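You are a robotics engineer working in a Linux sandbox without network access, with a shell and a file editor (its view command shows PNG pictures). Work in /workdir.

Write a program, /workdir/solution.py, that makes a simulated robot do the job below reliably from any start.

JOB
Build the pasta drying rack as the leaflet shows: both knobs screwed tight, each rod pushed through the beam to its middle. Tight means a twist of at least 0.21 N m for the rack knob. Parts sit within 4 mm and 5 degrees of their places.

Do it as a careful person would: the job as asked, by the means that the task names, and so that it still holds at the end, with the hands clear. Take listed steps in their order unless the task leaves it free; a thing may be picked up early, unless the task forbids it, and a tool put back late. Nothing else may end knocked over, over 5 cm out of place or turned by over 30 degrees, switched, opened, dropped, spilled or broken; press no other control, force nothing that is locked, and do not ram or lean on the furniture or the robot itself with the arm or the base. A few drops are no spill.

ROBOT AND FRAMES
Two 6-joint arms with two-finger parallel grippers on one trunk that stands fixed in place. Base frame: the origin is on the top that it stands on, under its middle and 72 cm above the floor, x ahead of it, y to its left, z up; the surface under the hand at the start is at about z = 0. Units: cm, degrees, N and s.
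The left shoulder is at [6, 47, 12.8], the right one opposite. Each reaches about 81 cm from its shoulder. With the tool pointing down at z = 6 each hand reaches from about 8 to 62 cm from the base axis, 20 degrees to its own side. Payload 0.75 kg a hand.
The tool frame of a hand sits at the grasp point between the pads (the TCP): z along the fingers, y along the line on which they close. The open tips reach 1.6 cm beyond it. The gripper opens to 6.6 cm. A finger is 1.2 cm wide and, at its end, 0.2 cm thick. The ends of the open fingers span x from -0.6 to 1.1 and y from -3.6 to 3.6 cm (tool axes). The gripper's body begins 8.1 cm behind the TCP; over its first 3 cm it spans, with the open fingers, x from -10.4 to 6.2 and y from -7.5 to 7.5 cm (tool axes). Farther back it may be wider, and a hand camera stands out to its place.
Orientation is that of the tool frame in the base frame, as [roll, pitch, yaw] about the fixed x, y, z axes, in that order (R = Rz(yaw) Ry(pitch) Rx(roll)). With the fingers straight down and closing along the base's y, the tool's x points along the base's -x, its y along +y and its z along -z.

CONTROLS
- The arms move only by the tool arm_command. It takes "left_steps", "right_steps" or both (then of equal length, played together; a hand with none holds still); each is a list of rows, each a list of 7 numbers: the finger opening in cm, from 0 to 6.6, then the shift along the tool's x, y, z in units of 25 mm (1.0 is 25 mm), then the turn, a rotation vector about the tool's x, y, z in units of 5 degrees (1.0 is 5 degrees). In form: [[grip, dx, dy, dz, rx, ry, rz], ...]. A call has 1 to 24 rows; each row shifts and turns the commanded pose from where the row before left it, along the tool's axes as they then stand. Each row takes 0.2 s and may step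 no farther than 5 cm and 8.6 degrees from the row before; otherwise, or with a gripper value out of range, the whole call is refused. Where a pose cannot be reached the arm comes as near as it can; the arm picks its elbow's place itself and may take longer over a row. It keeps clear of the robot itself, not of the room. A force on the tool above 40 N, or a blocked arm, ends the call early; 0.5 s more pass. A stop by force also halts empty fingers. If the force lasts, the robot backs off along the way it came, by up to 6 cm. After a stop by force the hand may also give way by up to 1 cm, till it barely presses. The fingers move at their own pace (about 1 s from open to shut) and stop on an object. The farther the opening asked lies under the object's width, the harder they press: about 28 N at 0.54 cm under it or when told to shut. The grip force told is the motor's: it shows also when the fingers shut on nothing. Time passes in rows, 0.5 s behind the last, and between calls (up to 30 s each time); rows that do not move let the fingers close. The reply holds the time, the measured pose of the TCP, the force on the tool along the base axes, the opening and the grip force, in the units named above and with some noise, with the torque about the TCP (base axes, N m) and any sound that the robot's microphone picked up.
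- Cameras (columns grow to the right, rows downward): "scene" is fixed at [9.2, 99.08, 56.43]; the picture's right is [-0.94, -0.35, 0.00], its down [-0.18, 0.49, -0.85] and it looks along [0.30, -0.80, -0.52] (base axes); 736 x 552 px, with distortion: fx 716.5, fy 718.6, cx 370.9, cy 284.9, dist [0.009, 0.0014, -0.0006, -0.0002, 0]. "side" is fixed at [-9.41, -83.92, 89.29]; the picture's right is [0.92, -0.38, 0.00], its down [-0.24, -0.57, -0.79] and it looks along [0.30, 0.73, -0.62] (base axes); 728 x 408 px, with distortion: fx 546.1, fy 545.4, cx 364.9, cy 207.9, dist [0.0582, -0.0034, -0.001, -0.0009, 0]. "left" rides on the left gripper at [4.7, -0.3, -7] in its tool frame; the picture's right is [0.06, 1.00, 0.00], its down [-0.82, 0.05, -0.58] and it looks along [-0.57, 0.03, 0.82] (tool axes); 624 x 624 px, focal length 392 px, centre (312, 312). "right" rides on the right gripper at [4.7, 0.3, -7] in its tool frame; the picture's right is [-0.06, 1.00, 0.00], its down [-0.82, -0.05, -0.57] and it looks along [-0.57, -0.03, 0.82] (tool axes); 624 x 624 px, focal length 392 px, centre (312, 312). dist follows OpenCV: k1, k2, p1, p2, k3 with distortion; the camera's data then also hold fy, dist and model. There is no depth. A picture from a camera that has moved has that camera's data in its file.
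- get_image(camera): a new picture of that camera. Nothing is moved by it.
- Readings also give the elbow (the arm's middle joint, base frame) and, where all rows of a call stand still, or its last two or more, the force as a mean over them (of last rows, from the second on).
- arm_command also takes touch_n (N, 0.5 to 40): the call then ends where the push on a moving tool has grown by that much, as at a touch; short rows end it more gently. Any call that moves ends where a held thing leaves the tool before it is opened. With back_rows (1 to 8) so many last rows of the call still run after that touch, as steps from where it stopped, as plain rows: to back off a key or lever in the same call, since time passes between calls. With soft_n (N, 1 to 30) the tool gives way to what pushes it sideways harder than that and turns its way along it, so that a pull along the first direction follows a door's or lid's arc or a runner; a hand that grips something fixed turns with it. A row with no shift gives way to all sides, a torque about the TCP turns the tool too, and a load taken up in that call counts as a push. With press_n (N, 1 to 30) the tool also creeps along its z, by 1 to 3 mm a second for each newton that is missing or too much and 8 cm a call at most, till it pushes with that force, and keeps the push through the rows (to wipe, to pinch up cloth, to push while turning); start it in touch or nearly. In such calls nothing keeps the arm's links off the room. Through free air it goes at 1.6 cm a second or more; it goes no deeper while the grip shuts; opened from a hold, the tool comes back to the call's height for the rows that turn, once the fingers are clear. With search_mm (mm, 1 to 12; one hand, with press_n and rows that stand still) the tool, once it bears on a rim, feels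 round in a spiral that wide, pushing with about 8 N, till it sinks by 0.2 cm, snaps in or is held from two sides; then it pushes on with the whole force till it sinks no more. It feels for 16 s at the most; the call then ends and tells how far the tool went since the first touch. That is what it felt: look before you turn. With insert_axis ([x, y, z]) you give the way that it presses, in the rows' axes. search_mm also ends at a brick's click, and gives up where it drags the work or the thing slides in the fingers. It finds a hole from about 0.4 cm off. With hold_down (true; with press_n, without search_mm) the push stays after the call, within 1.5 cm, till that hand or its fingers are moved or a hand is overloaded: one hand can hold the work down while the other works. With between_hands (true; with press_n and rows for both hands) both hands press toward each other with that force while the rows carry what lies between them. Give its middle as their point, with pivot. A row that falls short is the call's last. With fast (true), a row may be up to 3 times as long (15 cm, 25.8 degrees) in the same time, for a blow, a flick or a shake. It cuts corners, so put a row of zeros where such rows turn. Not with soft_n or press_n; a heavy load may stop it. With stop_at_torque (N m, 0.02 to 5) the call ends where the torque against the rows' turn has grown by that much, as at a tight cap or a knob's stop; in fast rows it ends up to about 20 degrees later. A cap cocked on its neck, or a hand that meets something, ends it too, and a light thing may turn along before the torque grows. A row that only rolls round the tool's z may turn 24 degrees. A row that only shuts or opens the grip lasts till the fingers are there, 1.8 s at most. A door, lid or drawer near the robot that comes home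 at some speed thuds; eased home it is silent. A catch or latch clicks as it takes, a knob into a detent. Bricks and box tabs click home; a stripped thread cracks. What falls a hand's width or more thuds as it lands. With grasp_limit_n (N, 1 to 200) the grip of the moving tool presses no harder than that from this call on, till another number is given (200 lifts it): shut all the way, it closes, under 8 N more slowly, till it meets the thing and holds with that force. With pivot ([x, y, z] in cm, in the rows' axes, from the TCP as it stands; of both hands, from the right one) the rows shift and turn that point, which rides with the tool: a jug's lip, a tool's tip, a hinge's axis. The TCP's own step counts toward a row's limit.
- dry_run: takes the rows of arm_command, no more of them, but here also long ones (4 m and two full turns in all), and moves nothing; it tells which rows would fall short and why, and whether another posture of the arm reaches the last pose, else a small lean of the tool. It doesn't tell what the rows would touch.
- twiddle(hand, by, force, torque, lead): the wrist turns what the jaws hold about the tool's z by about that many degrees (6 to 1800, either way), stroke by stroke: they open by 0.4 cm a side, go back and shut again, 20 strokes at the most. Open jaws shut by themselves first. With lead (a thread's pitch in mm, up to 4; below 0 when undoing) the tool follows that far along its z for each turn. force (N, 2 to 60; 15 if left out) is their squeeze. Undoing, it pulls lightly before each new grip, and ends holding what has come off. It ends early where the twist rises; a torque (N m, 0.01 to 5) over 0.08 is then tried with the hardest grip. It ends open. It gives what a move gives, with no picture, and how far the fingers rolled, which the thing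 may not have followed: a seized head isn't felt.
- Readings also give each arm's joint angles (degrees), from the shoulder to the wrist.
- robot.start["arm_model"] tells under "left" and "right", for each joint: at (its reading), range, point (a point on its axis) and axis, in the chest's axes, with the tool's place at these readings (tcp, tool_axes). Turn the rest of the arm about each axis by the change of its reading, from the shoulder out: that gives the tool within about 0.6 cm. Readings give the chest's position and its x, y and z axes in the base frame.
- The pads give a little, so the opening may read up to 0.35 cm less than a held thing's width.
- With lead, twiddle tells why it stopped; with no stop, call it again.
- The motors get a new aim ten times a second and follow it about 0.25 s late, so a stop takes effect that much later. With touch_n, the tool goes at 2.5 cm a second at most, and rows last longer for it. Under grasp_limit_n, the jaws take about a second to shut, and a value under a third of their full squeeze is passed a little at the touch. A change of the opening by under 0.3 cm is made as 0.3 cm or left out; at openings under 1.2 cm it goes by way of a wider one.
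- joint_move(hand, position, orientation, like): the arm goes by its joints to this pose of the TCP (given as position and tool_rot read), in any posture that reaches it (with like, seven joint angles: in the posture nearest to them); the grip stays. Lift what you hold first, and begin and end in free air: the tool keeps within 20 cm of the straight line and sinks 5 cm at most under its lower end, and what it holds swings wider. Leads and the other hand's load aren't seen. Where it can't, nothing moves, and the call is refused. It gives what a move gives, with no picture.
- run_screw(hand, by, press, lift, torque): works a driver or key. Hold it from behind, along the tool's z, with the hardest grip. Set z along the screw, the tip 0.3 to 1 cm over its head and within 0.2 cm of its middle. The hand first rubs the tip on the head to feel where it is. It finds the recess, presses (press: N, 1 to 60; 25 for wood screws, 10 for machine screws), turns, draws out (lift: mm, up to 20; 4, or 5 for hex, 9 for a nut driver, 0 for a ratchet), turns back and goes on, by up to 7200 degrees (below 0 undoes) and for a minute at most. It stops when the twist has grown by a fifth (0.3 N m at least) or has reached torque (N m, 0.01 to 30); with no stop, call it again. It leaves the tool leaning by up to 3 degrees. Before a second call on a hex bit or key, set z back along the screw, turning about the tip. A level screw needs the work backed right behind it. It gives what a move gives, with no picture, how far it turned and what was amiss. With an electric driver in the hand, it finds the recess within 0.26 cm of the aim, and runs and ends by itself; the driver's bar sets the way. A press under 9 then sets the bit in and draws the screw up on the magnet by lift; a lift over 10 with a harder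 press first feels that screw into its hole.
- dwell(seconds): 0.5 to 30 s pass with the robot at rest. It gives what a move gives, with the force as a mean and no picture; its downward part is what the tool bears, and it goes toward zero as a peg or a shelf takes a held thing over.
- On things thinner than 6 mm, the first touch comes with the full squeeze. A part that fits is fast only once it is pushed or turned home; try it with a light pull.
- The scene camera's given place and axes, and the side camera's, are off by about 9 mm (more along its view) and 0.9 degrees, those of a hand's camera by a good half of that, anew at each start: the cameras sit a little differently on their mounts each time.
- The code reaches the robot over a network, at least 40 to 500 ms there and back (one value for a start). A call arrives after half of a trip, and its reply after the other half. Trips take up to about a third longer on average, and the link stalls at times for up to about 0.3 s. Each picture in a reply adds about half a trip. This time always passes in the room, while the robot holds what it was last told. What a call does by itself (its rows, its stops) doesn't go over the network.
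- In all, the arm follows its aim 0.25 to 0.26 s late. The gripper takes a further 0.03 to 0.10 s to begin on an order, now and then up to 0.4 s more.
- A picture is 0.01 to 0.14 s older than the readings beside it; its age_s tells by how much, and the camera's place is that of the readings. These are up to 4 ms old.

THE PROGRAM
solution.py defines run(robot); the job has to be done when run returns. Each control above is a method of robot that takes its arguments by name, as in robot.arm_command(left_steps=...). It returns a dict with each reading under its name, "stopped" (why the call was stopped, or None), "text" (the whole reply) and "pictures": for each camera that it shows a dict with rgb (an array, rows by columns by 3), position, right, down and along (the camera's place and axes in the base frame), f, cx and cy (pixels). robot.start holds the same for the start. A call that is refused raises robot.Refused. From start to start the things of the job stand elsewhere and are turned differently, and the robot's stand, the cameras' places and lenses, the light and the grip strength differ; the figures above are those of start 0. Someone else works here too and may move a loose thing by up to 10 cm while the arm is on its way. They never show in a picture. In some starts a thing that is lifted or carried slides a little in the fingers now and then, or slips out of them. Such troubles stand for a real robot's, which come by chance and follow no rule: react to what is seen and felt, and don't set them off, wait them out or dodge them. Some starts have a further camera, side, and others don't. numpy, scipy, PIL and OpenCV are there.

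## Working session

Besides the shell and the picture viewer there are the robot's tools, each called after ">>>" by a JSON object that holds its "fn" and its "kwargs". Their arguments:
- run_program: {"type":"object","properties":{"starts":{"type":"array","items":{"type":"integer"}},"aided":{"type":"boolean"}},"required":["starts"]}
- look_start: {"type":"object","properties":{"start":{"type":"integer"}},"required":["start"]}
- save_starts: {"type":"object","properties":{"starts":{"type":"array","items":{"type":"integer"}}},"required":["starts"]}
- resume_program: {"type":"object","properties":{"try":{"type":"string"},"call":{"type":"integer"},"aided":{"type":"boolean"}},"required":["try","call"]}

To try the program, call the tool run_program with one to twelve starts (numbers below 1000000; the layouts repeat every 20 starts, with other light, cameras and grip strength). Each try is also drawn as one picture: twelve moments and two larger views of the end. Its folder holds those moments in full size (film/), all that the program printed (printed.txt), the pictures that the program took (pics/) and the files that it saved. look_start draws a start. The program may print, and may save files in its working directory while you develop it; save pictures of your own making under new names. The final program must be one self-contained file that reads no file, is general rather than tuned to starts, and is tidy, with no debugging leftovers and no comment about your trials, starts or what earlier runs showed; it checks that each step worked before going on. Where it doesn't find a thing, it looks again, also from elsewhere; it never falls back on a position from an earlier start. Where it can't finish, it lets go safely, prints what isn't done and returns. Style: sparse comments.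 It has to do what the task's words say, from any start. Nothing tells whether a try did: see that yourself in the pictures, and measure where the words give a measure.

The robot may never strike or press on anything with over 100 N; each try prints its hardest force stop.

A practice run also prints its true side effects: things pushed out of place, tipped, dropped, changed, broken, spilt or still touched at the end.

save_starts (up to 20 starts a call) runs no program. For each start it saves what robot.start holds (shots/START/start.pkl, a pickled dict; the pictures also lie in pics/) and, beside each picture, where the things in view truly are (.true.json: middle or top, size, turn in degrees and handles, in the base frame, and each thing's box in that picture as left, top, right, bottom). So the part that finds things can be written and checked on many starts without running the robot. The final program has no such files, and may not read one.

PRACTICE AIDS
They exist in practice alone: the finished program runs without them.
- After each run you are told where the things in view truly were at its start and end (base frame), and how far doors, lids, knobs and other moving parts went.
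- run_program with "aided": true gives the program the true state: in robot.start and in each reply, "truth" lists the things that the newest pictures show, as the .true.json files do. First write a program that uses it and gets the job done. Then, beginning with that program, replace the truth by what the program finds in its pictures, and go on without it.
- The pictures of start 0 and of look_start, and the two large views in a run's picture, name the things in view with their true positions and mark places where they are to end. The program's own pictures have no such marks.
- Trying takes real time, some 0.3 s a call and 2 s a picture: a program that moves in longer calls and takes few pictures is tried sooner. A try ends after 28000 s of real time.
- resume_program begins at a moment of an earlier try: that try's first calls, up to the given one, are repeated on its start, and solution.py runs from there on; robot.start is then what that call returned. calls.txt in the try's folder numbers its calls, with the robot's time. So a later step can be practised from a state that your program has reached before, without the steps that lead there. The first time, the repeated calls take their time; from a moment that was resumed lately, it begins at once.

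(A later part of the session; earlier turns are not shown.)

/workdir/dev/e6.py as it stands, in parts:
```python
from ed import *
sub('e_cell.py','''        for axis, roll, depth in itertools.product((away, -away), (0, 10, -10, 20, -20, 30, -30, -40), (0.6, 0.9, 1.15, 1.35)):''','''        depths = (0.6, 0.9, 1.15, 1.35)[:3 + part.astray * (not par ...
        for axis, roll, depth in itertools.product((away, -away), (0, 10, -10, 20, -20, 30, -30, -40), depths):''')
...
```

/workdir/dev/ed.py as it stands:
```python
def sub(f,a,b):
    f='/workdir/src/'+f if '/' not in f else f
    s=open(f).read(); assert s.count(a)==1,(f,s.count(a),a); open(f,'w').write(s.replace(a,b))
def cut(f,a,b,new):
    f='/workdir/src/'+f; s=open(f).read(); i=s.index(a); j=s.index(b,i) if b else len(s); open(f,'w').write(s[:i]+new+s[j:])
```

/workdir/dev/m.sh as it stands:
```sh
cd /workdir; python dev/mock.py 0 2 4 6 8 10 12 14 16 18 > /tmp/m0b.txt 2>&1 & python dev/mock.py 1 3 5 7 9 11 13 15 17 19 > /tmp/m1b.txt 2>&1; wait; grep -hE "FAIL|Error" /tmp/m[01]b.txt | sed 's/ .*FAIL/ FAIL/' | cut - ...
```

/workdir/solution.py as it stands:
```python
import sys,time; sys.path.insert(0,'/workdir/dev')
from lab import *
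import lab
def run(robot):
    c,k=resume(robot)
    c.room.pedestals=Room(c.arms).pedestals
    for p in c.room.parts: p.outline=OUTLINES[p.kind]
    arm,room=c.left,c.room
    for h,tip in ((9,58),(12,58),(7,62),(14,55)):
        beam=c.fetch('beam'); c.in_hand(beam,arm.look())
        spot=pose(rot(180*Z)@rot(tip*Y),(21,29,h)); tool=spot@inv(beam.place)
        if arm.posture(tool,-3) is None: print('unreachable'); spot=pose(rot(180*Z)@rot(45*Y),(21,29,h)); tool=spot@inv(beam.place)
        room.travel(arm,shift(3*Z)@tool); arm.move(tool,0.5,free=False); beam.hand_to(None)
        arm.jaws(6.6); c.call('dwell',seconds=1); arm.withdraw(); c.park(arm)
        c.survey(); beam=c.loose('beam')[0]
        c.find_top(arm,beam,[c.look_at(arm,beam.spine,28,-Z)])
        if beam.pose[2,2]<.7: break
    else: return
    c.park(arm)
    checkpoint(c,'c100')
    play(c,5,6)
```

```bash
cd /workdir; bash dev/m.sh; python dev/build.py
```

```text
0:2(17s) 2:4(18s) 4:5(19s) 6:2(13s) 8:1(14s) 10:3(47s) 12:2(28s) 14:2(18s) 16:4(21s) 18:1(20s) 
1:0(11s) 3:4(20s) 5:3(23s) 7:3(18s) 9:4(20s) 11:3(20s) 13:5(23s) 15:3(28s) 17:4(23s) 19:6(27s) 
unused def run
1847 lines, longest 138 False
```

```bash
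cd /workdir; python dev/build.py /workdir/solution.py; cp -r src old/src_072; cp solution.py old/solution_072.py; sed -n 1,92p solution.py; sed -n '/^# Pictures/,/^# Arms/p' solution.py | head -5; grep -n "open(\|pickle\|import " solution.py; grep -n "#" solution.py
```

```text
unused def run
1847 lines, longest 138 False
"""Builds the pasta drying rack: posts, beam, knobs, rods. Lengths in cm, angles in degrees."""
import contextlib
import itertools

import cv2
import numpy as np
from scipy.linalg import block_diag
from scipy.spatial.transform import Rotation

X, Y, Z = np.eye(3)
DOWN = np.diag([-1.0, 1.0, -1.0])
inv = np.linalg.inv
norm = np.linalg.norm


class Trouble(Exception):
    """A step did not work and may be tried again."""


def unit(v):
    return v / np.maximum(norm(v, axis=-1, keepdims=True), 1e-9)


def rot(vector):
    return cv2.Rodrigues(np.radians(np.asarray(vector, float)))[0]


def turn_of(R):
    return Rotation.from_matrix(R).as_rotvec(degrees=True)


def pose(R=None, p=(0, 0, 0)):
    M = np.eye(4)
    M[:3, :3] = np.eye(3) if R is None else R
    M[:3, 3] = p
    return M


def shift(*p):
    return pose(None, np.ravel(p))


def twist(x):
    return pose(rot(x[3:]), x[:3])


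def untwist(M):
    return np.r_[M[:3, 3], turn_of(M[:3, :3])]


def apply(M, P):
    return np.asarray(P) @ M[:3, :3].T + M[:3, 3]


def blend(A, B, s):
    return pose(rot(s * turn_of(B[:3, :3] @ A[:3, :3].T)) @ A[:3, :3], A[:3, 3] + s * (B - A)[:3, 3])


def square(R):
    u, _, v = np.linalg.svd(R)
    return u @ v


def heading(v):
    return np.degrees(np.arctan2(v[1], v[0]))


def angle(a, b):
    return np.degrees(np.arctan2(norm(np.cross(a, b)), np.dot(a, b)))


def swing(a, b):
    """The least rotation that takes one direction to another."""
    return rot(unit(np.cross(a, b)) * angle(a, b))


def about(point, R):
    return pose(R, point - R @ point)


def spin(axis, degrees):
    """Rotation matrices about a base axis, for an array of angles."""
    a = np.radians(degrees)
    i, j = (axis + 1) % 3, (axis + 2) % 3
    R = np.zeros(np.shape(a) + (3, 3))
    R[..., axis, axis] = 1
    R[..., i, i] = R[..., j, j] = np.cos(a)
    R[..., j, i] = np.sin(a)
    R[..., i, j] = -np.sin(a)
    return R


2:import contextlib
3:import itertools
5:import cv2
6:import numpy as np
7:from scipy.linalg import block_diag
8:from scipy.spatial.transform import Rotation
93:# Outlines. A row holds: point, tangent, the normals of the two faces that meet, rounding, kind.
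223:# Seeing
225:# One finger as the hand camera sees it, in the tool's frame with y counted from its pad.
413:# Finding parts: the pictures are laid flat on the table and searched for each part's footprint.
419:# The height at which each kind is laid out, then those at which it may lie after a fall.
483:# Arms
509:        # A joint comes to rest off its aim by its sag, less its frictional play along the way it moved.
510:        # Both grow with the weight on it; lag holds what is left of the two, learnt from each move.
723:# Keeping clear. Arms and loads are balls (x, y, z, radius); everything else is boxes.
789:        # Both links are twice as wide near the elbow.
887:# The cell: both arms, the room, and what every step needs
896:# How a knob or the beam can lie: tipped by so much, with its middle so high.
954:        # A beam that lies on its side is later held level, with the arm folded up if the hand leans.
1305:# The job. Posts and beam are placed in the frame of the base, knobs and rods in that of the beam.
1311:# Spreads: how far the base may have been nudged, the beam swayed, the right camera's place mistaken, a rod moved in its hole.
1314:# For each kind: the camera's distance, its lines of sight, the part's spread, and where to search from.
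1632:            # On in small steps, till the twist is ample or the pads begin to slip.
1753:        # Near the middle, the offset is best known from the last look from above.
```

```bash
cd /workdir; cat src/c_vision.py src/c_zfinding.py
```

```text
# Seeing

# One finger as the hand camera sees it, in the tool's frame with y counted from its pad.
FINGER = np.array([[0.8, 0, 1.65], [-0.2, 0, 1.65], [-2.2, 0.5, -5.5], [-2.2, 0.5, -9],
                   [-2.2, 12, -9], [1.4, 12, -2.4], [1.4, 3.0, -2.4], [0.8, 0.2, 1.65]])


def sample(image, pixels):
    pixels = pixels.astype(np.float32)
    return cv2.remap(image, pixels[..., 0], pixels[..., 1], cv2.INTER_LINEAR)


def colour_cast(rgb):
    """The camera's tint, read off the grey table."""
    colours = cv2.GaussianBlur(rgb.astype(np.float32), (0, 0), 2)[::4, ::4].reshape(-1, 3)
    colours = colours[(colours.min(1) > 70) & (colours.max(1) < 215)]
    tints, cast = colours / colours.mean(1, keepdims=True), np.ones(3)
    for window in (0.14, 0.07, 0.03):
        cast = np.median(np.vstack([cast, tints[norm(tints - cast, axis=1) < window]]), 0)
    return cast


def woodiness(red, green, blue):
    """From 0 to 1. Overexposed wood loses its warmth but outshines what is around it; brown wood is redder."""
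    glare = cv2.morphologyEx(green, cv2.MORPH_TOPHAT, np.ones((21, 21))) * np.clip((green - 185) / 25, 0, 1)
    warmth = (red - blue) / (red + blue + 20) + np.interp(red, [120, 200, 225, 250], [-0.13, -0.06, -0.05, 0.03]) + glare / 400
    hue = (red - green) / np.maximum(red - blue, 1)
    return (np.clip(warmth / 0.14, 0, 1) * np.clip((0.62 - hue) / 0.06 + np.maximum(green - 195, 0), 0, 1)).astype(np.float32)


class View:
    """One picture of a hand camera."""

    def __init__(self, arm, picture):
        self.arm, self.joints, self.rgb = arm, arm.read_joints, picture["rgb"]
        self.tool, self.width, self.pose = arm.tool, arm.width, arm.tool @ arm.mount
        self.focus, self.centre = picture["f"], np.array([picture["cx"], picture["cy"]]) - 0.5
        unclipped = np.clip((255 - self.rgb.max(2, keepdims=True)) / 15, 0, 1)
        cast = 1 + (np.median(arm.casts, 0) - 1) * unclipped
        self.colour = cv2.GaussianBlur((self.rgb / cast).astype(np.float32), (0, 0), 0.7)
        red, green, blue = cv2.split(self.colour)
        self.grey, self.red = (red + green + blue) / 3, (red - green) / (red + green + 20)
        self.wood = woodiness(red, green, blue)
        self.free = self.clear_of_fingers(arm)

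    def clear_of_fingers(self, arm):
        free = np.ones(self.grey.shape, np.uint8)
        for side in (-1, 1):
            corners = self.project(apply(arm.tool, (FINGER + Y * arm.width / 2) * [1, side, 1]))
            cv2.fillPoly(free, [corners.round().astype(np.int32)], 0)
        margin = 9 if arm.calibrated else 41
        return cv2.erode(free, np.ones((margin, margin), np.uint8)).astype(np.float32)

    def pixels(self, P):
        return self.focus * P[..., :2] / np.maximum(P[..., 2:], 0.5) + self.centre

    def project(self, points):
        return self.pixels(apply(inv(self.pose), points))

    def seek(self, pixels, normals, kinds, reach):
        """Offsets along the normals to the picture's edges; where one is sharp, where blurred, where one could be."""
        offsets = np.arange(-reach - 3, reach + 3.01, 0.5)
        grid = pixels[:, None] + normals[:, None] * offsets[:, None]
        across = normals[:, None, ::-1] * [1, -1]

        def profile(image):
            return sum(sample(image, grid + k * across) for k in (-1, 0, 1)) / 3

        def fall(values, span=3):
            return np.roll(values, span, 1) - np.roll(values, -span, 1)

        colour, wood = profile(self.colour), profile(self.wood)
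        shade = fall(np.log(colour.mean(2) + 20))
        shadowed = 0.8 * np.minimum(np.abs(shade), 0.45) * np.roll(wood, 3, 1)
        coarse = np.select([kinds[:, None] == kind for kind in (WOOD, RED, PLAIN)],
                           [fall(wood) + shadowed, 2.5 * fall(profile(self.red)), 2 * np.abs(shade)], 1.5 * shade)
        free = sample(self.free, grid) > 0.99
        free &= np.roll(free, 6, 1) & np.roll(free, -6, 1) & (np.abs(offsets) <= reach)
        rows = np.arange(len(pixels))
        k = np.argmax(coarse * free * np.exp(-0.5 * (offsets / (0.8 * reach)) ** 2), 1)
        open_view = free[:, len(offsets) // 2]
        found = open_view & free[rows, k] & (coarse[rows, k] > 0.2)
        close, step = found & (np.abs(offsets[k]) <= 1.5), fall(colour, 4)[rows, k]
        fine = np.sum(fall(colour, 2) * (step - 0.9 * step.mean(1, keepdims=True))[:, None], 2)
        k = np.argmax(np.where(np.abs(np.arange(len(offsets)) - k[:, None]) <= 3, fine, -1e9), 1)
        k = np.clip(k, 1, len(offsets) - 2)
        before, peak, after = (fine[rows, k + d] for d in (-1, 0, 1))
        found &= (peak > before) & (peak >= after)
        offsets = offsets[k] + 0.25 * (before - after) / np.where(found, before - 2 * peak + after, -1)
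        return offsets, found, close & ~found, open_view

    def relative(self, part):
        """The part's pose in the camera's frame."""
        return inv(self.arm.mount) @ part.place if part.holder is self.arm else inv(self.pose) @ part.pose

    def edges_of(self, part, others, reach):
        """The part's outline rows with an edge point, these points, their normals, and the counts blurred and sought."""
        M = self.relative(part)
        points, out, shows = contour(part.outline, inv(M)[:3, 3])
        P, kinds = apply(M, points), part.outline[:, 13].copy()
        shows &= (P[:, 2] > 2) & np.all(np.abs(self.pixels(P) - self.centre) < self.centre - 3, 1)
        if not shows.any():
            return part.outline[:0], P[:0, :2], P[:0, :2], 0, 0
        for other in others:
            if other is not part:
                back = inv(self.relative(other))
                behind, against = other.lines_up(back[:3, 3], apply(back, P))
                shows &= ~behind
                kinds[against & (kinds == WOOD)] = PLAIN
        rows, P, out, kinds = part.outline[shows], P[shows], out[shows] @ M[:3, :3].T, kinds[shows]
        if not len(rows):
            return rows, P[:, :2], P[:, :2], 0, 0
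        pixels = self.pixels(P)
        normals = unit(self.pixels(P + 0.01 * rows[:, 3:6] @ M[:3, :3].T) - pixels)[:, ::-1] * [1, -1]
        normals[np.sum((self.pixels(P + 0.01 * out) - pixels) * normals, 1) < 0] *= -1
        stride = np.maximum(8 / P[:, 2:], 1)
        offsets, found, blurred, open_view = self.seek(pixels, normals * stride, kinds, reach)
        found &= (kinds != PLAIN) | (reach < 9) | (part.holder is self.arm)
        due = open_view & (kinds != PLAIN) & (kinds != HOLE)
        targets = pixels + normals * stride * offsets[:, None]
        return rows[found], targets[found], (normals / stride)[found], np.sum(blurred & due), np.sum(due | found)


def misfit(view, part, rows, targets, normals):
    """Distances of the outline from its edge points, and their slopes for a twist of part and camera."""
    M = view.relative(part)
    points = contour(rows, inv(M)[:3, 3])[0]
    P = apply(M, points)
    depth = np.maximum(P[:, 2:], 0.5)
    slope = view.focus / depth * np.c_[normals, -np.sum(normals * P[:, :2] / depth, 1)]
    local = slope @ M[:3, :3]
    return (np.sum((view.pixels(P) - targets) * normals, 1), np.c_[local, np.radians(np.cross(points, local))],
            -np.c_[slope, np.radians(np.cross(P, slope))] * (part.holder is not view.arm))


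FIXED = (1e-4,) * 6
STEADY = (0.04,) * 3 + (0.06,) * 3


def spread_about(frame, part, spread):
    """The covariance, in the part's frame, of shifts and turns that are independent in another frame."""
    M = inv(part.pose) @ frame
    carry = np.kron(np.eye(2), M[:3, :3])
    carry[:3, 3:] = np.radians(np.cross(M[:3, 3], M[:3, :3].T).T)
    return carry @ np.diag(np.square(spread)) @ carry.T


class Fit:
    """Moves parts and cameras, each within its spread, till the outlines lie on the pictures' edges."""

    def __init__(self, views, spreads, others=(), reaches=(12, 8, 5, 3, 3)):
        parts = [thing for thing in spreads if thing not in views]
        things = parts + list(views)
        priors = [thing.pose for thing in things]
        spreads = [spreads.get(thing, STEADY) for thing in things]
        weights = block_diag(*[inv(s if np.ndim(s) == 2 else np.diag(np.square(s))) for s in spreads])
        others = list(dict.fromkeys([*parts, *others]))
        members = [(i, member) for i, part in enumerate(parts) for member in others
                   if member is part or member.holder is part and member not in parts and member.kind != "rod"]
        for reach in reaches:
            found = [(i, j, member, *view.edges_of(member, others, reach))
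                     for i, member in members for j, view in enumerate(views, len(parts))]
            found = [entry for entry in found if entry[-1]]
            for scale in np.array([0.8, 0.4, 0.25, 0.17]) * reach:
                drift = np.concatenate([untwist(inv(prior) @ thing.pose) for prior, thing in zip(priors, things)])
                hessian, gradient = weights.copy(), weights @ drift
                self.matched, self.tally = {p: [p.outline[:0]] for p in others}, {p: np.zeros(2) for p in others}
                for i, j, member, rows, targets, normals, blurred, sought in found:
                    own = rows if member is parts[i] else placed(member.place, rows)
                    error, *slopes = misfit(things[j], parts[i], own, targets, normals)
                    slopes, block = np.hstack(slopes), np.r_[6 * i:6 * i + 6, 6 * j:6 * j + 6]
                    weight = 1 / (1 + (error / scale) ** 2) ** 2 / (1 + scale ** 2)
                    hessian[np.ix_(block, block)] += slopes.T @ (slopes * weight[:, None])
                    gradient[block] += slopes.T @ (weight * error)
                    self.matched[member].append(rows[np.abs(error) < 1.0])
                    self.tally[member] += np.sum(np.abs(error) < 1.2) + blurred, sought
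                steps = np.linalg.solve(hessian, -gradient).reshape(-1, 6)
                for thing, M in [(thing, thing.pose @ twist(x)) for thing, x in zip(things, steps)]:
                    thing.pose = M
        self.matched = {p: np.vstack(rows) for p, rows in self.matched.items()}
        covariance = inv(hessian)
        self.covariance = {thing: covariance[6 * i:6 * i + 6, 6 * i:6 * i + 6] for i, thing in enumerate(things)}

    def share(self, part):
        return self.tally[part][0] / max(self.tally[part][1], 30)

    def doubt(self, part):
        return np.sqrt(np.diag(self.covariance[part]))


# Finding parts: the pictures are laid flat on the table and searched for each part's footprint.

CELL = 0.25
GROUND = np.stack(np.meshgrid(np.arange(-3, 60, CELL), np.arange(-44, 76, CELL), indexing="ij"), -1)
CORNERS = np.array(list(itertools.product((-1, 1), repeat=3)))
RESTING = {"base": rot(-90 * Z), "beam": rot(-90 * Z), "post": rot(90 * Y), "rod": np.eye(3), "knob": np.eye(3)}
# The height at which each kind is laid out, then those at which it may lie after a fall.
LEVELS = {"base": (1.3,), "beam": (1.4, 2.7, 4), "post": (1.1, 2.4, 3.7), "rod": (1.7, 0.5, 3), "knob": (1.2, 2.4, 3.8)}


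def plan_view(views, kind, known, height):
    """From -0.5 (table) to 0.5 (the part's colour); 0 where the table is hidden."""
    points = np.dstack([GROUND, np.full(GROUND.shape[:2], height)])
    total, weights = 0, 1e-12
    for view in views:
        free = view.free.copy()
        for part in known:
            corners = np.clip(view.pixels(apply(view.relative(part), CORNERS * (part.half + 0.25))), -2e4, 2e4)
            cv2.fillConvexPoly(free, cv2.convexHull(corners.round().astype(np.int32)), 0)
        sight, pixels = view.pose[:3, 3] - points, view.project(points)
        weight = sight[..., 2] ** 6 / norm(sight, axis=-1) ** 8 * (sample(free, pixels) > 0.99)
        colour = np.clip(view.red * 5 - 0.9, 0, 1) if kind == "knob" else view.wood
        total, weights = total + weight * (sample(colour, pixels) - 0.5), weights + weight
    return (total / weights).astype(np.float32)


def footprint(kind, yaw):
    length, width, height = np.abs(RESTING[kind] @ SIZES[kind])
    gap, count = 0.2 * height + 0.15, int((length / 2 + 3) / CELL)
    cells = np.stack(np.meshgrid(*[np.arange(-count, count + 1) * CELL] * 2, indexing="ij"), -1)
    along, across = np.moveaxis(np.abs(cells @ spin(2, yaw)[:2, :2]), -1, 0) - [[[length / 2]], [[width / 2]]]
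    inside = (along < -0.2) & (across < -0.15)
    sides = (along < 0) & (across > gap) & (across < gap + 0.8)
    ends = (across < 0) & (along > gap) & (along < gap + 1.2)
    return (inside / inside.sum() - 0.65 * sides / sides.sum() - 0.35 * ends / ends.sum()).astype(np.float32)


def candidates(views, kind, known, height, least=0.4, most=20):
    """Parts of that kind where the pictures suggest one, the likeliest first."""
    plan = plan_view(views, kind, known, height)
    yaws = np.arange(-90, 90, 180 if kind == "knob" else 2.5)
    scores = np.array([cv2.filter2D(plan, -1, footprint(kind, yaw), borderType=cv2.BORDER_CONSTANT) for yaw in yaws])
    best, which = scores.max(0), scores.argmax(0)
    R = RESTING[kind]
    for _ in range(most):
        cell = np.unravel_index(best.argmax(), best.shape)
        if best[cell] < least:
            return
        turn = spin(2, yaws[which[cell]] + 180 * (kind in ("base", "beam") and yaws[which[cell]] < 0))
        part = Part(kind, pose(turn @ R, (*GROUND[cell], height)))
        best[np.all(np.abs((GROUND - GROUND[cell]) @ turn[:2, :2]) < np.abs(R @ part.half)[:2] + 1.2, -1)] = 0
        yield part


def stud_evidence(views, post, others):
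    """Above zero where the pictures show the stud at the post's +z end, below zero for the other end."""
    evidence = 0
    for view, end in itertools.product(views, (1, -1)):
        M = view.relative(post)
        axis = apply(M, np.outer(np.linspace(12, 14.5, 10), end * Z))
        across = unit(np.cross(axis, M[:3, 2]))
        pixels = view.pixels(axis[:, None] + across[:, None] * np.linspace(-0.7, 0.7, 15)[:, None])
        backs = [(other, inv(view.relative(other))) for other in others if other is not post]
        hidden = any(other.lines_up(back[:3, 3], apply(back, axis))[0].any() for other, back in backs)
        if not hidden and axis[:, 2].min() > 2 and sample(view.free, pixels).min() > 0.99:
            grey = np.log(sample(view.grey, pixels) + 20)
            evidence += end * (min(np.median(np.abs(np.diff(grey[:, 2:-2], 2)).sum(1)), 0.45) - 0.15)
    return evidence
```

```bash
cd /workdir; python - <<'EOF'
import sys; sys.path.insert(0,'dev')
from ed import *
sub('e_cell.py','''# A beam that lies on its side is later held level, with the arm folded up if the hand leans.''','''# A beam that lies on its side goes on with the hand level, which leaves little room for a lean.''')
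EOF
python dev/build.py /workdir/solution.py; rm -r old/src_072; cp -r src old/src_072; cp solution.py old/solution_072.py; python -m pyflakes solution.py 2>&1 | head; python -c "import ast;ast.parse(open('solution.py').read())"
```

```text
unused def run
1847 lines, longest 138 False
python3.13: No module named pyflakes
```

>>> {"fn": "run_program", "kwargs": {"starts": [125,127,128,129,130,131,132,133,138,120,121,122]}}

```text
start 125: the program ran to its end; ended at 1769 s after 1036 calls; force stops 0; side effects: none; picture: runs/072_start125/film.png
truly, at the start (base frame, cm): drying rack base middle [31.9, 17.5, 1.3], turned -94.0 degrees; drilled beam middle [43.8, 16.1, 1.4], turned 84.0 degrees; rack post middle [43.7, 48.8, 1.1], turned -100.0 degrees; rack post middle [34.2, 37.5, 1.1], turned -90.0 degrees; drying rod middle [30.9, -5.4, 1.7], turned -93.0 degrees; drying rod middle [30.0, -9.3, 1.7], turned -93.0 degrees; drying rod middle [30.3, -13.4, 1.7], turned -93.0 degrees; drying rod middle [30.5, -17.4, 1.7], turned -93.0 degrees; drying rod middle [29.7, -21.3, 1.7], turned -93.0 degrees; drying rod middle [29.7, -25.3, 1.7], turned -93.0 degrees; drying rod middle [29.0, -29.3, 1.7], turned -93.0 degrees; rack knob middle [19.3, 8.9, 1.2], turned -29.0 degrees; rack knob middle [15.5, 21.3, 1.2], turned 102.0 degrees; rod rest middle [30.0, -17.4, 1.0], turned -93.0 degrees; drying rack leaflet middle [62.8, 11.8, 11.8], turned -94.0 degrees; press barrel middle [32.0, -39.5, 4.8], turned -90.0 degrees
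truly, at the end (base frame, cm): drying rack base middle [32.0, 24.9, 1.3], turned -94.0 degrees; drilled beam middle [32.0, 25.0, 23.9], turned 86.0 degrees; rack post middle [31.0, 11.0, 13.5], turned 176.0 degrees; rack post middle [33.0, 38.9, 13.5], turned 175.0 degrees; drying rod middle [32.8, 35.8, 23.9], turned -94.0 degrees; drying rod middle [32.5, 32.2, 23.8], turned -94.0 degrees; drying rod middle [32.4, 28.6, 23.8], turned -94.0 degrees; drying rod middle [32.0, 25.0, 23.8], turned -94.0 degrees; drying rod middle [31.7, 21.4, 23.8], turned -94.0 degrees; drying rod middle [31.6, 17.8, 23.8], turned -93.0 degrees; drying rod middle [31.1, 14.2, 23.8], turned 86.0 degrees; rack knob middle [33.0, 38.9, 26.5], turned 155.0 degrees; rack knob middle [31.0, 11.0, 26.5], turned -114.0 degrees; press barrel middle [32.0, -39.5, 4.8], turned -90.0 degrees; rod rest middle [30.0, -17.2, 1.0], turned -93.0 degrees; bronze pasta die middle [23.5, -39.0, 0.8], turned 0.0 degrees
rod 2: not right yet
rod 7: not right yet
The rack is built.

start 127: the program ran to its end; ended at 1790 s after 1004 calls; force stops 0; side effects: none; picture: runs/072_start127/film.png
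truly, at the start (base frame, cm): drying rack base middle [33.2, 14.2, 1.3], turned -83.0 degrees; drilled beam middle [44.0, 13.8, 1.4], turned -90.0 degrees; rack post middle [35.2, 40.2, 1.1], turned -92.0 degrees; rack post middle [34.0, 33.8, 1.1], turned -90.0 degrees; drying rod middle [25.9, -6.6, 1.7], turned -96.0 degrees; drying rod middle [24.8, -10.5, 1.7], turned -96.0 degrees; drying rod middle [24.9, -14.5, 1.7], turned -96.0 degrees; drying rod middle [24.9, -18.5, 1.7], turned -96.0 degrees; drying rod middle [23.7, -22.4, 1.7], turned -96.0 degrees; drying rod middle [23.5, -26.4, 1.7], turned -96.0 degrees; drying rod middle [22.6, -30.4, 1.7], turned -96.0 degrees; rack knob middle [14.2, 4.9, 1.2], turned -27.0 degrees; rack knob middle [20.7, 22.2, 1.2], turned -24.0 degrees; rod rest middle [24.4, -18.6, 1.0], turned -96.0 degrees; drying rack leaflet middle [62.6, 8.6, 11.8], turned -94.0 degrees; press barrel middle [32.0, -44.5, 4.8], turned -90.0 degrees
truly, at the end (base frame, cm): drying rack base middle [31.6, 26.6, 1.3], turned -85.0 degrees; drilled beam middle [31.5, 26.7, 23.9], turned -85.0 degrees; rack post middle [32.8, 12.7, 13.5], turned -176.0 degrees; rack post middle [30.3, 40.5, 13.5], turned -176.0 degrees; drying rod middle [30.8, 37.5, 23.8], turned -85.0 degrees; drying rod middle [31.0, 33.9, 23.8], turned -85.0 degrees; drying rod middle [31.2, 30.3, 23.8], turned -85.0 degrees; drying rod middle [31.5, 26.7, 23.8], turned -85.0 degrees; drying rod middle [31.9, 23.1, 23.8], turned -84.0 degrees; drying rod middle [32.1, 19.5, 23.8], turned -85.0 degrees; drying rod middle [32.5, 15.9, 23.8], turned 95.0 degrees; rack knob middle [30.3, 40.5, 26.5], turned 166.0 degrees; rack knob middle [32.8, 12.7, 26.5], turned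 -166.0 degrees; rod rest middle [24.3, -18.5, 1.0], turned -96.0 degrees; press barrel middle [32.0, -44.5, 4.8], turned -90.0 degrees; bronze pasta die middle [23.5, -44.0, 0.8], turned 0.0 degrees
The rack is built.

start 128: the program ran to its end; ended at 2027 s after 1034 calls; force stops 0; side effects: none; picture: runs/072_start128/film.png
truly, at the start (base frame, cm): drying rack base middle [34.9, 24.8, 1.3], turned -84.0 degrees; drilled beam middle [45.5, 22.0, 1.4], turned -89.0 degrees; rack post middle [44.1, 49.2, 1.1], turned -89.0 degrees; rack post middle [32.3, 44.9, 1.1], turned -88.0 degrees; drying rod middle [34.1, 0.1, 1.7], turned -101.0 degrees; drying rod middle [32.6, -3.7, 1.7], turned -101.0 degrees; drying rod middle [32.4, -7.7, 1.7], turned -101.0 degrees; drying rod middle [32.0, -11.7, 1.7], turned -101.0 degrees; drying rod middle [30.6, -15.5, 1.7], turned -101.0 degrees; drying rod middle [30.1, -19.5, 1.7], turned -101.0 degrees; drying rod middle [28.8, -23.4, 1.7], turned -101.0 degrees; rack knob middle [9.2, 21.4, 1.2], turned -14.0 degrees; rack knob middle [15.6, 33.1, 1.2], turned -147.0 degrees; pasta press stand middle [36.0, -51.0, 5.5], turned -90.0 degrees; pasta dough middle [42.0, -34.0, 3.5], turned 0.0 degrees; press barrel middle [32.0, -34.5, 4.8], turned -90.0 degrees
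truly, at the end (base frame, cm): drying rack base middle [35.1, 28.3, 1.3], turned -82.0 degrees; drilled beam middle [35.1, 28.4, 23.9], turned -82.0 degrees; rack post middle [33.2, 42.2, 13.5], turned -172.0 degrees; rack post middle [37.0, 14.5, 13.5], turned -173.0 degrees; drying rod middle [33.7, 39.1, 23.8], turned -82.0 degrees; drying rod middle [34.2, 35.5, 23.8], turned -82.0 degrees; drying rod middle [34.6, 32.0, 23.8], turned -82.0 degrees; drying rod middle [35.3, 28.4, 23.8], turned -82.0 degrees; drying rod middle [35.6, 24.8, 23.8], turned -82.0 degrees; drying rod middle [35.9, 21.2, 23.8], turned -82.0 degrees; drying rod middle [36.7, 17.7, 23.9], turned 98.0 degrees; rack knob middle [33.2, 42.2, 26.5], turned -83.0 degrees; rack knob middle [37.0, 14.5, 26.5], turned -153.0 degrees; press barrel middle [32.0, -34.5, 4.8], turned -90.0 degrees; bronze pasta die middle [23.5, -34.0, 0.8], turned 0.0 degrees; pasta dough middle [42.0, -34.0, 3.5], turned 0.0 degrees
rod 6: not right yet
rod 6: not right yet
The rack is built.

start 129: the program ran to its end; ended at 1934 s after 1056 calls; force stops 0; side effects: none; picture: runs/072_start129/film.png
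truly, at the start (base frame, cm): drying rack base middle [31.8, 14.7, 1.3], turned -90.0 degrees; drilled beam middle [48.3, 6.0, 1.4], turned -93.0 degrees; rack post middle [30.2, 39.8, 1.1], turned -96.0 degrees; rack post middle [35.5, 34.7, 1.1], turned -90.0 degrees; drying rod middle [31.4, -9.5, 1.7], turned -91.0 degrees; drying rod middle [30.6, -13.5, 1.7], turned -91.0 degrees; drying rod middle [31.0, -17.5, 1.7], turned -91.0 degrees; drying rod middle [31.3, -21.5, 1.7], turned -91.0 degrees; drying rod middle [30.5, -25.5, 1.7], turned -91.0 degrees; drying rod middle [30.7, -29.5, 1.7], turned -91.0 degrees; drying rod middle [30.1, -33.5, 1.7], turned -91.0 degrees; rack knob middle [21.6, 13.9, 1.2], turned 126.0 degrees; rack knob middle [17.0, 2.6, 1.2], turned -137.0 degrees; rod rest middle [30.8, -21.6, 1.0], turned -91.0 degrees; drying rack leaflet middle [65.1, 13.0, 11.8], turned -88.0 degrees; press barrel middle [32.0, -44.5, 4.8], turned -90.0 degrees
truly, at the end (base frame, cm): drying rack base middle [31.5, 24.6, 1.3], turned -90.0 degrees; drilled beam middle [31.5, 24.6, 23.9], turned -90.0 degrees; rack post middle [31.5, 10.6, 13.5], turned 180.0 degrees; rack post middle [31.4, 38.6, 13.5], turned 179.0 degrees; drying rod middle [31.6, 35.5, 23.8], turned -89.0 degrees; drying rod middle [31.3, 31.8, 23.8], turned -90.0 degrees; drying rod middle [31.6, 28.2, 23.8], turned -89.0 degrees; drying rod middle [31.5, 24.6, 23.8], turned -90.0 degrees; drying rod middle [31.5, 21.0, 23.8], turned 90.0 degrees; drying rod middle [31.6, 17.4, 23.8], turned -90.0 degrees; drying rod middle [31.4, 13.8, 23.8], turned 90.0 degrees; rack knob middle [31.5, 10.6, 26.5], turned -87.0 degrees; rack knob middle [31.4, 38.6, 26.5], turned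 -127.0 degrees; rod rest middle [30.8, -21.6, 1.0], turned -91.0 degrees; press barrel middle [32.0, -44.5, 4.8], turned -90.0 degrees; bronze pasta die middle [23.5, -44.0, 0.8], turned 0.0 degrees
rod 4: the rod slipped out of the right hand
The rack is built.

start 130: the program ran to its end; ended at 2320 s after 1139 calls; force stops 0; side effects: none; picture: runs/072_start130/film.png
truly, at the start (base frame, cm): drying rack base middle [30.2, 13.4, 1.3], turned -87.0 degrees; drilled beam middle [42.5, 15.0, 1.4], turned -99.0 degrees; rack post middle [27.0, 41.3, 1.1], turned -82.0 degrees; rack post middle [34.3, 34.4, 1.1], turned -90.0 degrees; drying rod middle [27.6, -10.4, 1.7], turned -104.0 degrees; drying rod middle [25.9, -14.1, 1.7], turned -104.0 degrees; drying rod middle [25.4, -18.1, 1.7], turned -104.0 degrees; drying rod middle [24.8, -22.1, 1.7], turned -104.0 degrees; drying rod middle [23.1, -25.8, 1.7], turned -104.0 degrees; drying rod middle [22.3, -29.7, 1.7], turned -104.0 degrees; drying rod middle [20.9, -33.5, 1.7], turned -104.0 degrees; rack knob middle [18.7, 18.0, 1.2], turned 74.0 degrees; rack knob middle [16.9, 26.0, 1.2], turned -145.0 degrees; rod rest middle [24.3, -22.1, 1.0], turned -104.0 degrees; drying rack leaflet middle [64.9, 10.2, 11.8], turned -91.0 degrees
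truly, at the end (base frame, cm): drying rack base middle [29.4, 24.6, 1.3], turned -87.0 degrees; drilled beam middle [29.5, 24.6, 23.9], turned -87.0 degrees; rack post middle [30.1, 10.6, 13.5], turned -177.0 degrees; rack post middle [28.8, 38.6, 13.5], turned -178.0 degrees; drying rod middle [29.0, 35.4, 23.8], turned -87.0 degrees; drying rod middle [29.2, 31.8, 23.8], turned 93.0 degrees; drying rod middle [29.4, 28.3, 23.9], turned -87.0 degrees; drying rod middle [29.4, 24.6, 23.8], turned -87.0 degrees; drying rod middle [29.6, 21.0, 23.9], turned -87.0 degrees; drying rod middle [29.7, 17.4, 23.8], turned -87.0 degrees; drying rod middle [30.1, 13.8, 23.9], turned 93.0 degrees; rack knob middle [28.8, 38.5, 26.5], turned 149.0 degrees; rack knob middle [30.1, 10.6, 26.5], turned 76.0 degrees; rod rest middle [24.4, -21.4, 1.0], turned -105.0 degrees; press barrel middle [32.0, -44.5, 4.8], turned -90.0 degrees; bronze pasta die middle [23.5, -44.0, 0.8], turned 0.0 degrees
rod 1: not right yet
rod 2: the rod slipped out of the left hand
rod 6: not right yet
rod 6: not right yet
rod 6: not right yet
The rack is built.

start 131: the program ran to its end; ended at 1858 s after 1072 calls; force stops 0; side effects: none; picture: runs/072_start131/film.png
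truly, at the start (base frame, cm): drying rack base middle [31.4, 11.8, 1.3], turned -88.0 degrees; drilled beam middle [44.6, 8.7, 1.4], turned -82.0 degrees; rack post middle [36.2, 44.0, 1.1], turned -77.0 degrees; rack post middle [27.9, 33.6, 1.1], turned -94.0 degrees; drying rod middle [27.5, -9.1, 1.7], turned -100.0 degrees; drying rod middle [26.1, -12.9, 1.7], turned -100.0 degrees; drying rod middle [25.9, -16.9, 1.7], turned -100.0 degrees; drying rod middle [25.6, -20.9, 1.7], turned -100.0 degrees; drying rod middle [24.2, -24.7, 1.7], turned -100.0 degrees; drying rod middle [23.7, -28.7, 1.7], turned -100.0 degrees; drying rod middle [22.5, -32.6, 1.7], turned -100.0 degrees; rack knob middle [10.8, 15.8, 1.2], turned -3.0 degrees; rack knob middle [19.7, 12.5, 1.2], turned 156.0 degrees; rod rest middle [25.0, -20.9, 1.0], turned -100.0 degrees; drying rack leaflet middle [63.8, 14.1, 11.8], turned -96.0 degrees; press barrel middle [32.0, -44.5, 4.8], turned -90.0 degrees
truly, at the end (base frame, cm): drying rack base middle [31.1, 25.3, 1.3], turned -88.0 degrees; drilled beam middle [31.0, 25.3, 23.9], turned -88.0 degrees; rack post middle [31.5, 11.3, 13.5], turned -179.0 degrees; rack post middle [30.6, 39.3, 13.5], turned -179.0 degrees; drying rod middle [30.7, 36.1, 23.8], turned -88.0 degrees; drying rod middle [30.9, 32.5, 23.8], turned -88.0 degrees; drying rod middle [30.9, 28.9, 23.8], turned -88.0 degrees; drying rod middle [30.8, 25.2, 23.8], turned -89.0 degrees; drying rod middle [31.2, 21.7, 23.8], turned -88.0 degrees; drying rod middle [31.2, 18.1, 23.8], turned -88.0 degrees; drying rod middle [31.2, 14.5, 23.8], turned 92.0 degrees; rack knob middle [31.5, 11.3, 26.5], turned 154.0 degrees; rack knob middle [30.7, 39.3, 26.5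], turned -22.0 degrees; rod rest middle [25.0, -20.7, 1.0], turned -100.0 degrees; press barrel middle [32.0, -44.5, 4.8], turned -90.0 degrees; bronze pasta die middle [23.5, -44.0, 0.8], turned 0.0 degrees
the beam: the beam is not where it was
The rack is built.

start 132: the program ran to its end; ended at 1871 s after 998 calls; force stops 0; side effects: none; picture: runs/072_start132/film.png
truly, at the start (base frame, cm): drying rack base middle [30.5, 20.1, 1.3], turned -90.0 degrees; drilled beam middle [41.4, 22.9, 1.4], turned -92.0 degrees; rack post middle [28.7, 52.6, 1.1], turned -109.0 degrees; rack post middle [30.2, 43.5, 1.1], turned -91.0 degrees; drying rod middle [25.7, -2.6, 1.7], turned -89.0 degrees; drying rod middle [25.1, -6.6, 1.7], turned -89.0 degrees; drying rod middle [25.6, -10.6, 1.7], turned -89.0 degrees; drying rod middle [26.1, -14.6, 1.7], turned -89.0 degrees; drying rod middle [25.5, -18.6, 1.7], turned -89.0 degrees; drying rod middle [25.8, -22.6, 1.7], turned -89.0 degrees; drying rod middle [25.3, -26.6, 1.7], turned -89.0 degrees; rack knob middle [21.2, 36.7, 1.2], turned -53.0 degrees; rack knob middle [15.9, 28.0, 1.2], turned -59.0 degrees; pasta press stand middle [31.0, -51.0, 5.5], turned -90.0 degrees; pasta dough middle [37.0, -34.0, 3.5], turned 0.0 degrees; press barrel middle [27.0, -34.5, 4.8], turned -90.0 degrees
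truly, at the end (base frame, cm): drying rack base middle [30.1, 23.9, 1.3], turned -91.0 degrees; drilled beam middle [30.1, 24.0, 23.9], turned -91.0 degrees; rack post middle [29.8, 10.0, 13.5], turned 179.0 degrees; rack post middle [30.4, 37.9, 13.5], turned 178.0 degrees; drying rod middle [30.4, 34.8, 23.9], turned -91.0 degrees; drying rod middle [30.3, 31.2, 23.8], turned -90.0 degrees; drying rod middle [30.2, 27.6, 23.8], turned -91.0 degrees; drying rod middle [30.3, 24.0, 23.9], turned -91.0 degrees; drying rod middle [30.2, 20.4, 23.8], turned -92.0 degrees; drying rod middle [30.0, 16.8, 23.8], turned -92.0 degrees; drying rod middle [29.8, 13.2, 23.8], turned 89.0 degrees; rack knob middle [29.8, 10.0, 26.5], turned -167.0 degrees; rack knob middle [30.4, 37.9, 26.5], turned 119.0 degrees; press barrel middle [27.0, -34.5, 4.8], turned -90.0 degrees; pasta dough middle [37.0, -34.0, 3.5], turned 0.0 degrees; bronze pasta die middle [18.5, -34.0, 0.8], turned 0.0 degrees
rod 7: not right yet
The rack is built.

start 133: the program ran to its end; ended at 2473 s after 1183 calls; force stops 0; side effects: none; picture: runs/072_start133/film.png
truly, at the start (base frame, cm): drying rack base middle [30.6, 11.3, 1.3], turned -97.0 degrees; drilled beam middle [44.6, 16.0, 1.4], turned -83.0 degrees; rack post middle [39.8, 39.4, 1.1], turned -93.0 degrees; rack post middle [35.5, 34.7, 1.1], turned -90.0 degrees; drying rod middle [26.2, -11.9, 1.7], turned -90.0 degrees; drying rod middle [25.5, -15.9, 1.7], turned -90.0 degrees; drying rod middle [26.0, -19.9, 1.7], turned -90.0 degrees; drying rod middle [26.3, -23.9, 1.7], turned -90.0 degrees; drying rod middle [25.6, -27.9, 1.7], turned -90.0 degrees; drying rod middle [25.8, -31.9, 1.7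], turned -90.0 degrees; drying rod middle [25.2, -35.9, 1.7], turned -90.0 degrees; rack knob middle [28.1, 48.7, 1.2], turned -149.0 degrees; rack knob middle [18.2, 18.8, 1.2], turned -1.0 degrees; rod rest middle [25.8, -24.0, 1.0], turned -90.0 degrees; drying rack leaflet middle [63.7, 7.9, 11.8], turned -92.0 degrees; press barrel middle [32.0, -44.5, 4.8], turned -90.0 degrees
truly, at the end (base frame, cm): drying rack base middle [32.1, 23.9, 1.3], turned -97.0 degrees; drilled beam middle [32.0, 24.0, 23.9], turned -97.0 degrees; rack post middle [30.3, 10.1, 13.5], turned 173.0 degrees; rack post middle [33.9, 37.8, 13.5], turned 172.0 degrees; drying rod middle [33.6, 34.6, 23.9], turned -97.0 degrees; drying rod middle [32.9, 31.1, 23.9], turned -97.0 degrees; drying rod middle [32.8, 27.5, 23.9], turned -98.0 degrees; drying rod middle [32.1, 23.9, 23.8], turned -97.0 degrees; drying rod middle [31.7, 20.4, 23.9], turned -97.0 degrees; drying rod middle [31.2, 16.8, 23.8], turned -97.0 degrees; drying rod middle [30.7, 13.2, 23.8], turned 83.0 degrees; rack knob middle [30.3, 10.1, 26.5], turned -91.0 degrees; rack knob middle [33.9, 37.8, 26.5], turned -176.0 degrees; rod rest middle [25.7, -23.7, 1.0], turned -91.0 degrees; press barrel middle [32.0, -44.5, 4.8], turned -90.0 degrees; bronze pasta die middle [23.5, -44.0, 0.8], turned 0.0 degrees
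the right knob: the knob is not where it was
rod 6: not right yet
rod 7: not right yet
The rack is built.

start 138: the program ran to its end; ended at 1762 s after 1039 calls; force stops 0; side effects: none; picture: runs/072_start138/film.png
truly, at the start (base frame, cm): drying rack base middle [35.4, 30.7, 1.3], turned -87.0 degrees; drilled beam middle [45.1, 33.5, 1.4], turned -90.0 degrees; rack post middle [24.0, 61.7, 1.1], turned -79.0 degrees; rack post middle [33.5, 53.0, 1.1], turned -87.0 degrees; drying rod middle [34.6, 10.0, 1.7], turned -95.0 degrees; drying rod middle [33.5, 6.1, 1.7], turned -95.0 degrees; drying rod middle [33.7, 2.0, 1.7], turned -95.0 degrees; drying rod middle [33.8, -2.0, 1.7], turned -95.0 degrees; drying rod middle [32.7, -5.9, 1.7], turned -95.0 degrees; drying rod middle [32.6, -9.9, 1.7], turned -95.0 degrees; drying rod middle [31.8, -13.9, 1.7], turned -95.0 degrees; rack knob middle [23.0, 24.8, 1.2], turned 51.0 degrees; rack knob middle [24.3, 34.4, 1.2], turned -40.0 degrees; pasta press stand middle [36.0, -41.0, 5.5], turned -90.0 degrees; spindle holder middle [36.0, -58.0, 1.8], turned -90.0 degrees; press handle middle [23.0, -45.0, 1.0], turned -90.0 degrees
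truly, at the end (base frame, cm): drying rack base middle [35.3, 30.8, 1.3], turned -88.0 degrees; drilled beam middle [35.3, 30.8, 23.9], turned -88.0 degrees; rack post middle [35.7, 16.8, 13.5], turned -179.0 degrees; rack post middle [34.8, 44.8, 13.5], turned -179.0 degrees; drying rod middle [34.9, 41.6, 23.8], turned -88.0 degrees; drying rod middle [34.9, 38.0, 23.8], turned -88.0 degrees; drying rod middle [35.2, 34.4, 23.8], turned -88.0 degrees; drying rod middle [35.3, 30.8, 23.8], turned -88.0 degrees; drying rod middle [35.6, 27.2, 23.8], turned -87.0 degrees; drying rod middle [35.5, 23.6, 23.8], turned -88.0 degrees; drying rod middle [35.6, 20.0, 23.8], turned 92.0 degrees; rack knob middle [34.8, 44.8, 26.5], turned -129.0 degrees; rack knob middle [35.7, 16.8, 26.5], turned -67.0 degrees; press barrel middle [32.0, -24.5, 4.8], turned -90.0 degrees; bronze pasta die middle [23.5, -24.0, 0.8], turned 0.0 degrees; press piston middle [23.0, -32.0, 1.3], turned 0.0 degrees
the left post: the post slipped out of the left hand
rod 1: not right yet
rod 6: not right yet
The rack is built.

start 120: the program ran to its end; ended at 1910 s after 1010 calls; force stops 0; side effects: none; picture: runs/072_start120/film.png
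truly, at the start (base frame, cm): drying rack base middle [34.4, 22.9, 1.3], turned -83.0 degrees; drilled beam middle [48.3, 23.4, 1.4], turned -91.0 degrees; rack post middle [39.4, 53.5, 1.1], turned -108.0 degrees; rack post middle [35.2, 44.5, 1.1], turned -93.0 degrees; drying rod middle [36.2, -1.1, 1.7], turned -94.0 degrees; drying rod middle [35.2, -5.0, 1.7], turned -94.0 degrees; drying rod middle [35.4, -9.1, 1.7], turned -94.0 degrees; drying rod middle [35.5, -13.1, 1.7], turned -94.0 degrees; drying rod middle [34.5, -17.0, 1.7], turned -94.0 degrees; drying rod middle [34.4, -21.0, 1.7], turned -94.0 degrees; drying rod middle [33.5, -25.0, 1.7], turned -94.0 degrees; rack knob middle [17.8, 19.3, 1.2], turned 52.0 degrees; rack knob middle [14.2, 33.3, 1.2], turned 30.0 degrees; pasta press stand middle [36.0, -51.0, 5.5], turned -90.0 degrees; pasta dough middle [42.0, -34.0, 3.5], turned 0.0 degrees; press barrel middle [32.0, -34.5, 4.8], turned -90.0 degrees
truly, at the end (base frame, cm): drying rack base middle [33.5, 28.7, 1.3], turned -83.0 degrees; drilled beam middle [33.5, 28.7, 23.9], turned -83.0 degrees; rack post middle [35.3, 14.8, 13.5], turned -173.0 degrees; rack post middle [31.7, 42.6, 13.5], turned -174.0 degrees; drying rod middle [32.3, 39.5, 23.8], turned -83.0 degrees; drying rod middle [32.5, 35.9, 23.8], turned -83.0 degrees; drying rod middle [32.9, 32.3, 23.8], turned -83.0 degrees; drying rod middle [33.5, 28.7, 23.8], turned -83.0 degrees; drying rod middle [33.9, 25.1, 23.8], turned -82.0 degrees; drying rod middle [34.5, 21.6, 23.9], turned -83.0 degrees; drying rod middle [34.7, 18.0, 23.8], turned 97.0 degrees; rack knob middle [31.7, 42.6, 26.5], turned -121.0 degrees; rack knob middle [35.3, 14.8, 26.5], turned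 166.0 degrees; press barrel middle [32.0, -34.5, 4.8], turned -90.0 degrees; bronze pasta die middle [23.5, -34.0, 0.8], turned 0.0 degrees; pasta dough middle [42.0, -34.0, 3.5], turned 0.0 degrees
rod 3: not right yet
rod 7: not right yet
The rack is built.

start 121: the program ran to its end; ended at 1860 s after 921 calls; force stops 0; side effects: none; picture: runs/072_start121/film.png
truly, at the start (base frame, cm): drying rack base middle [36.1, 35.0, 1.3], turned -92.0 degrees; drilled beam middle [47.6, 35.5, 1.4], turned -92.0 degrees; rack post middle [26.9, 62.8, 1.1], turned -79.0 degrees; rack post middle [35.0, 54.2, 1.1], turned -90.0 degrees; drying rod middle [36.7, 9.4, 1.7], turned -100.0 degrees; drying rod middle [35.3, 5.6, 1.7], turned -100.0 degrees; drying rod middle [35.1, 1.6, 1.7], turned -100.0 degrees; drying rod middle [34.8, -2.4, 1.7], turned -100.0 degrees; drying rod middle [33.4, -6.2, 1.7], turned -100.0 degrees; drying rod middle [32.9, -10.2, 1.7], turned -100.0 degrees; drying rod middle [31.7, -14.0, 1.7], turned -100.0 degrees; rack knob middle [21.5, 41.0, 1.2], turned -57.0 degrees; rack knob middle [19.3, 26.6, 1.2], turned 83.0 degrees; pasta press stand middle [36.0, -41.0, 5.5], turned -90.0 degrees; spindle holder middle [36.0, -58.0, 1.8], turned -90.0 degrees; press handle middle [23.0, -45.0, 1.0], turned -90.0 degrees
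truly, at the end (base frame, cm): drying rack base middle [36.1, 35.0, 1.3], turned -92.0 degrees; drilled beam middle [36.1, 35.0, 23.9], turned -92.0 degrees; rack post middle [35.6, 21.0, 13.5], turned 177.0 degrees; rack post middle [36.7, 49.0, 13.5], turned 177.0 degrees; drying rod middle [36.5, 45.8, 23.8], turned -92.0 degrees; drying rod middle [36.4, 42.2, 23.8], turned -92.0 degrees; drying rod middle [36.2, 38.6, 23.8], turned -92.0 degrees; drying rod middle [36.2, 35.0, 23.8], turned -92.0 degrees; drying rod middle [35.9, 31.4, 23.8], turned -92.0 degrees; drying rod middle [35.9, 27.8, 23.8], turned -92.0 degrees; drying rod middle [35.6, 24.2, 23.9], turned 88.0 degrees; rack knob middle [35.6, 21.0, 26.5], turned 51.0 degrees; rack knob middle [36.7, 49.0, 26.5], turned -87.0 degrees; press barrel middle [32.0, -24.5, 4.8], turned -90.0 degrees; bronze pasta die middle [23.5, -24.0, 0.8], turned 0.0 degrees; press piston middle [23.0, -32.0, 1.3], turned 0.0 degrees
rod 7: not right yet
The rack is built.

start 122: the program ran to its end; ended at 1759 s after 1033 calls; force stops 0; side effects: none; picture: runs/072_start122/film.png
truly, at the start (base frame, cm): drying rack base middle [33.2, 10.2, 1.3], turned -94.0 degrees; drilled beam middle [45.9, 9.3, 1.4], turned -94.0 degrees; rack post middle [34.0, 41.8, 1.1], turned -95.0 degrees; rack post middle [29.5, 33.2, 1.1], turned -96.0 degrees; drying rod middle [31.9, -10.5, 1.7], turned -97.0 degrees; drying rod middle [30.7, -14.4, 1.7], turned -97.0 degrees; drying rod middle [30.7, -18.4, 1.7], turned -97.0 degrees; drying rod middle [30.5, -22.4, 1.7], turned -97.0 degrees; drying rod middle [29.3, -26.3, 1.7], turned -97.0 degrees; drying rod middle [29.0, -30.3, 1.7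], turned -97.0 degrees; drying rod middle [28.0, -34.2, 1.7], turned -97.0 degrees; rack knob middle [23.0, 13.1, 1.2], turned -98.0 degrees; rack knob middle [12.3, 21.0, 1.2], turned 174.0 degrees; rod rest middle [30.0, -22.5, 1.0], turned -97.0 degrees; drying rack leaflet middle [64.1, 19.8, 11.8], turned -88.0 degrees; press barrel middle [32.0, -44.5, 4.8], turned -90.0 degrees
truly, at the end (base frame, cm): drying rack base middle [34.0, 25.7, 1.3], turned -95.0 degrees; drilled beam middle [34.0, 25.8, 23.9], turned -95.0 degrees; rack post middle [32.8, 11.7, 13.5], turned 174.0 degrees; rack post middle [35.2, 39.7, 13.5], turned 174.0 degrees; drying rod middle [34.9, 36.5, 23.8], turned -95.0 degrees; drying rod middle [34.7, 32.9, 23.8], turned -95.0 degrees; drying rod middle [34.4, 29.3, 23.8], turned -95.0 degrees; drying rod middle [33.9, 25.8, 23.8], turned -95.0 degrees; drying rod middle [33.8, 22.2, 23.8], turned -94.0 degrees; drying rod middle [33.4, 18.6, 23.8], turned 85.0 degrees; drying rod middle [33.1, 15.0, 23.9], turned 86.0 degrees; rack knob middle [35.2, 39.7, 26.5], turned 77.0 degrees; rack knob middle [32.8, 11.7, 26.5], turned -39.0 degrees; rod rest middle [30.0, -22.5, 1.0], turned -98.0 degrees; press barrel middle [32.0, -44.5, 4.8], turned -90.0 degrees; bronze pasta die middle [23.5, -44.0, 0.8], turned 0.0 degrees
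rod 4: not right yet
The rack is built.
```

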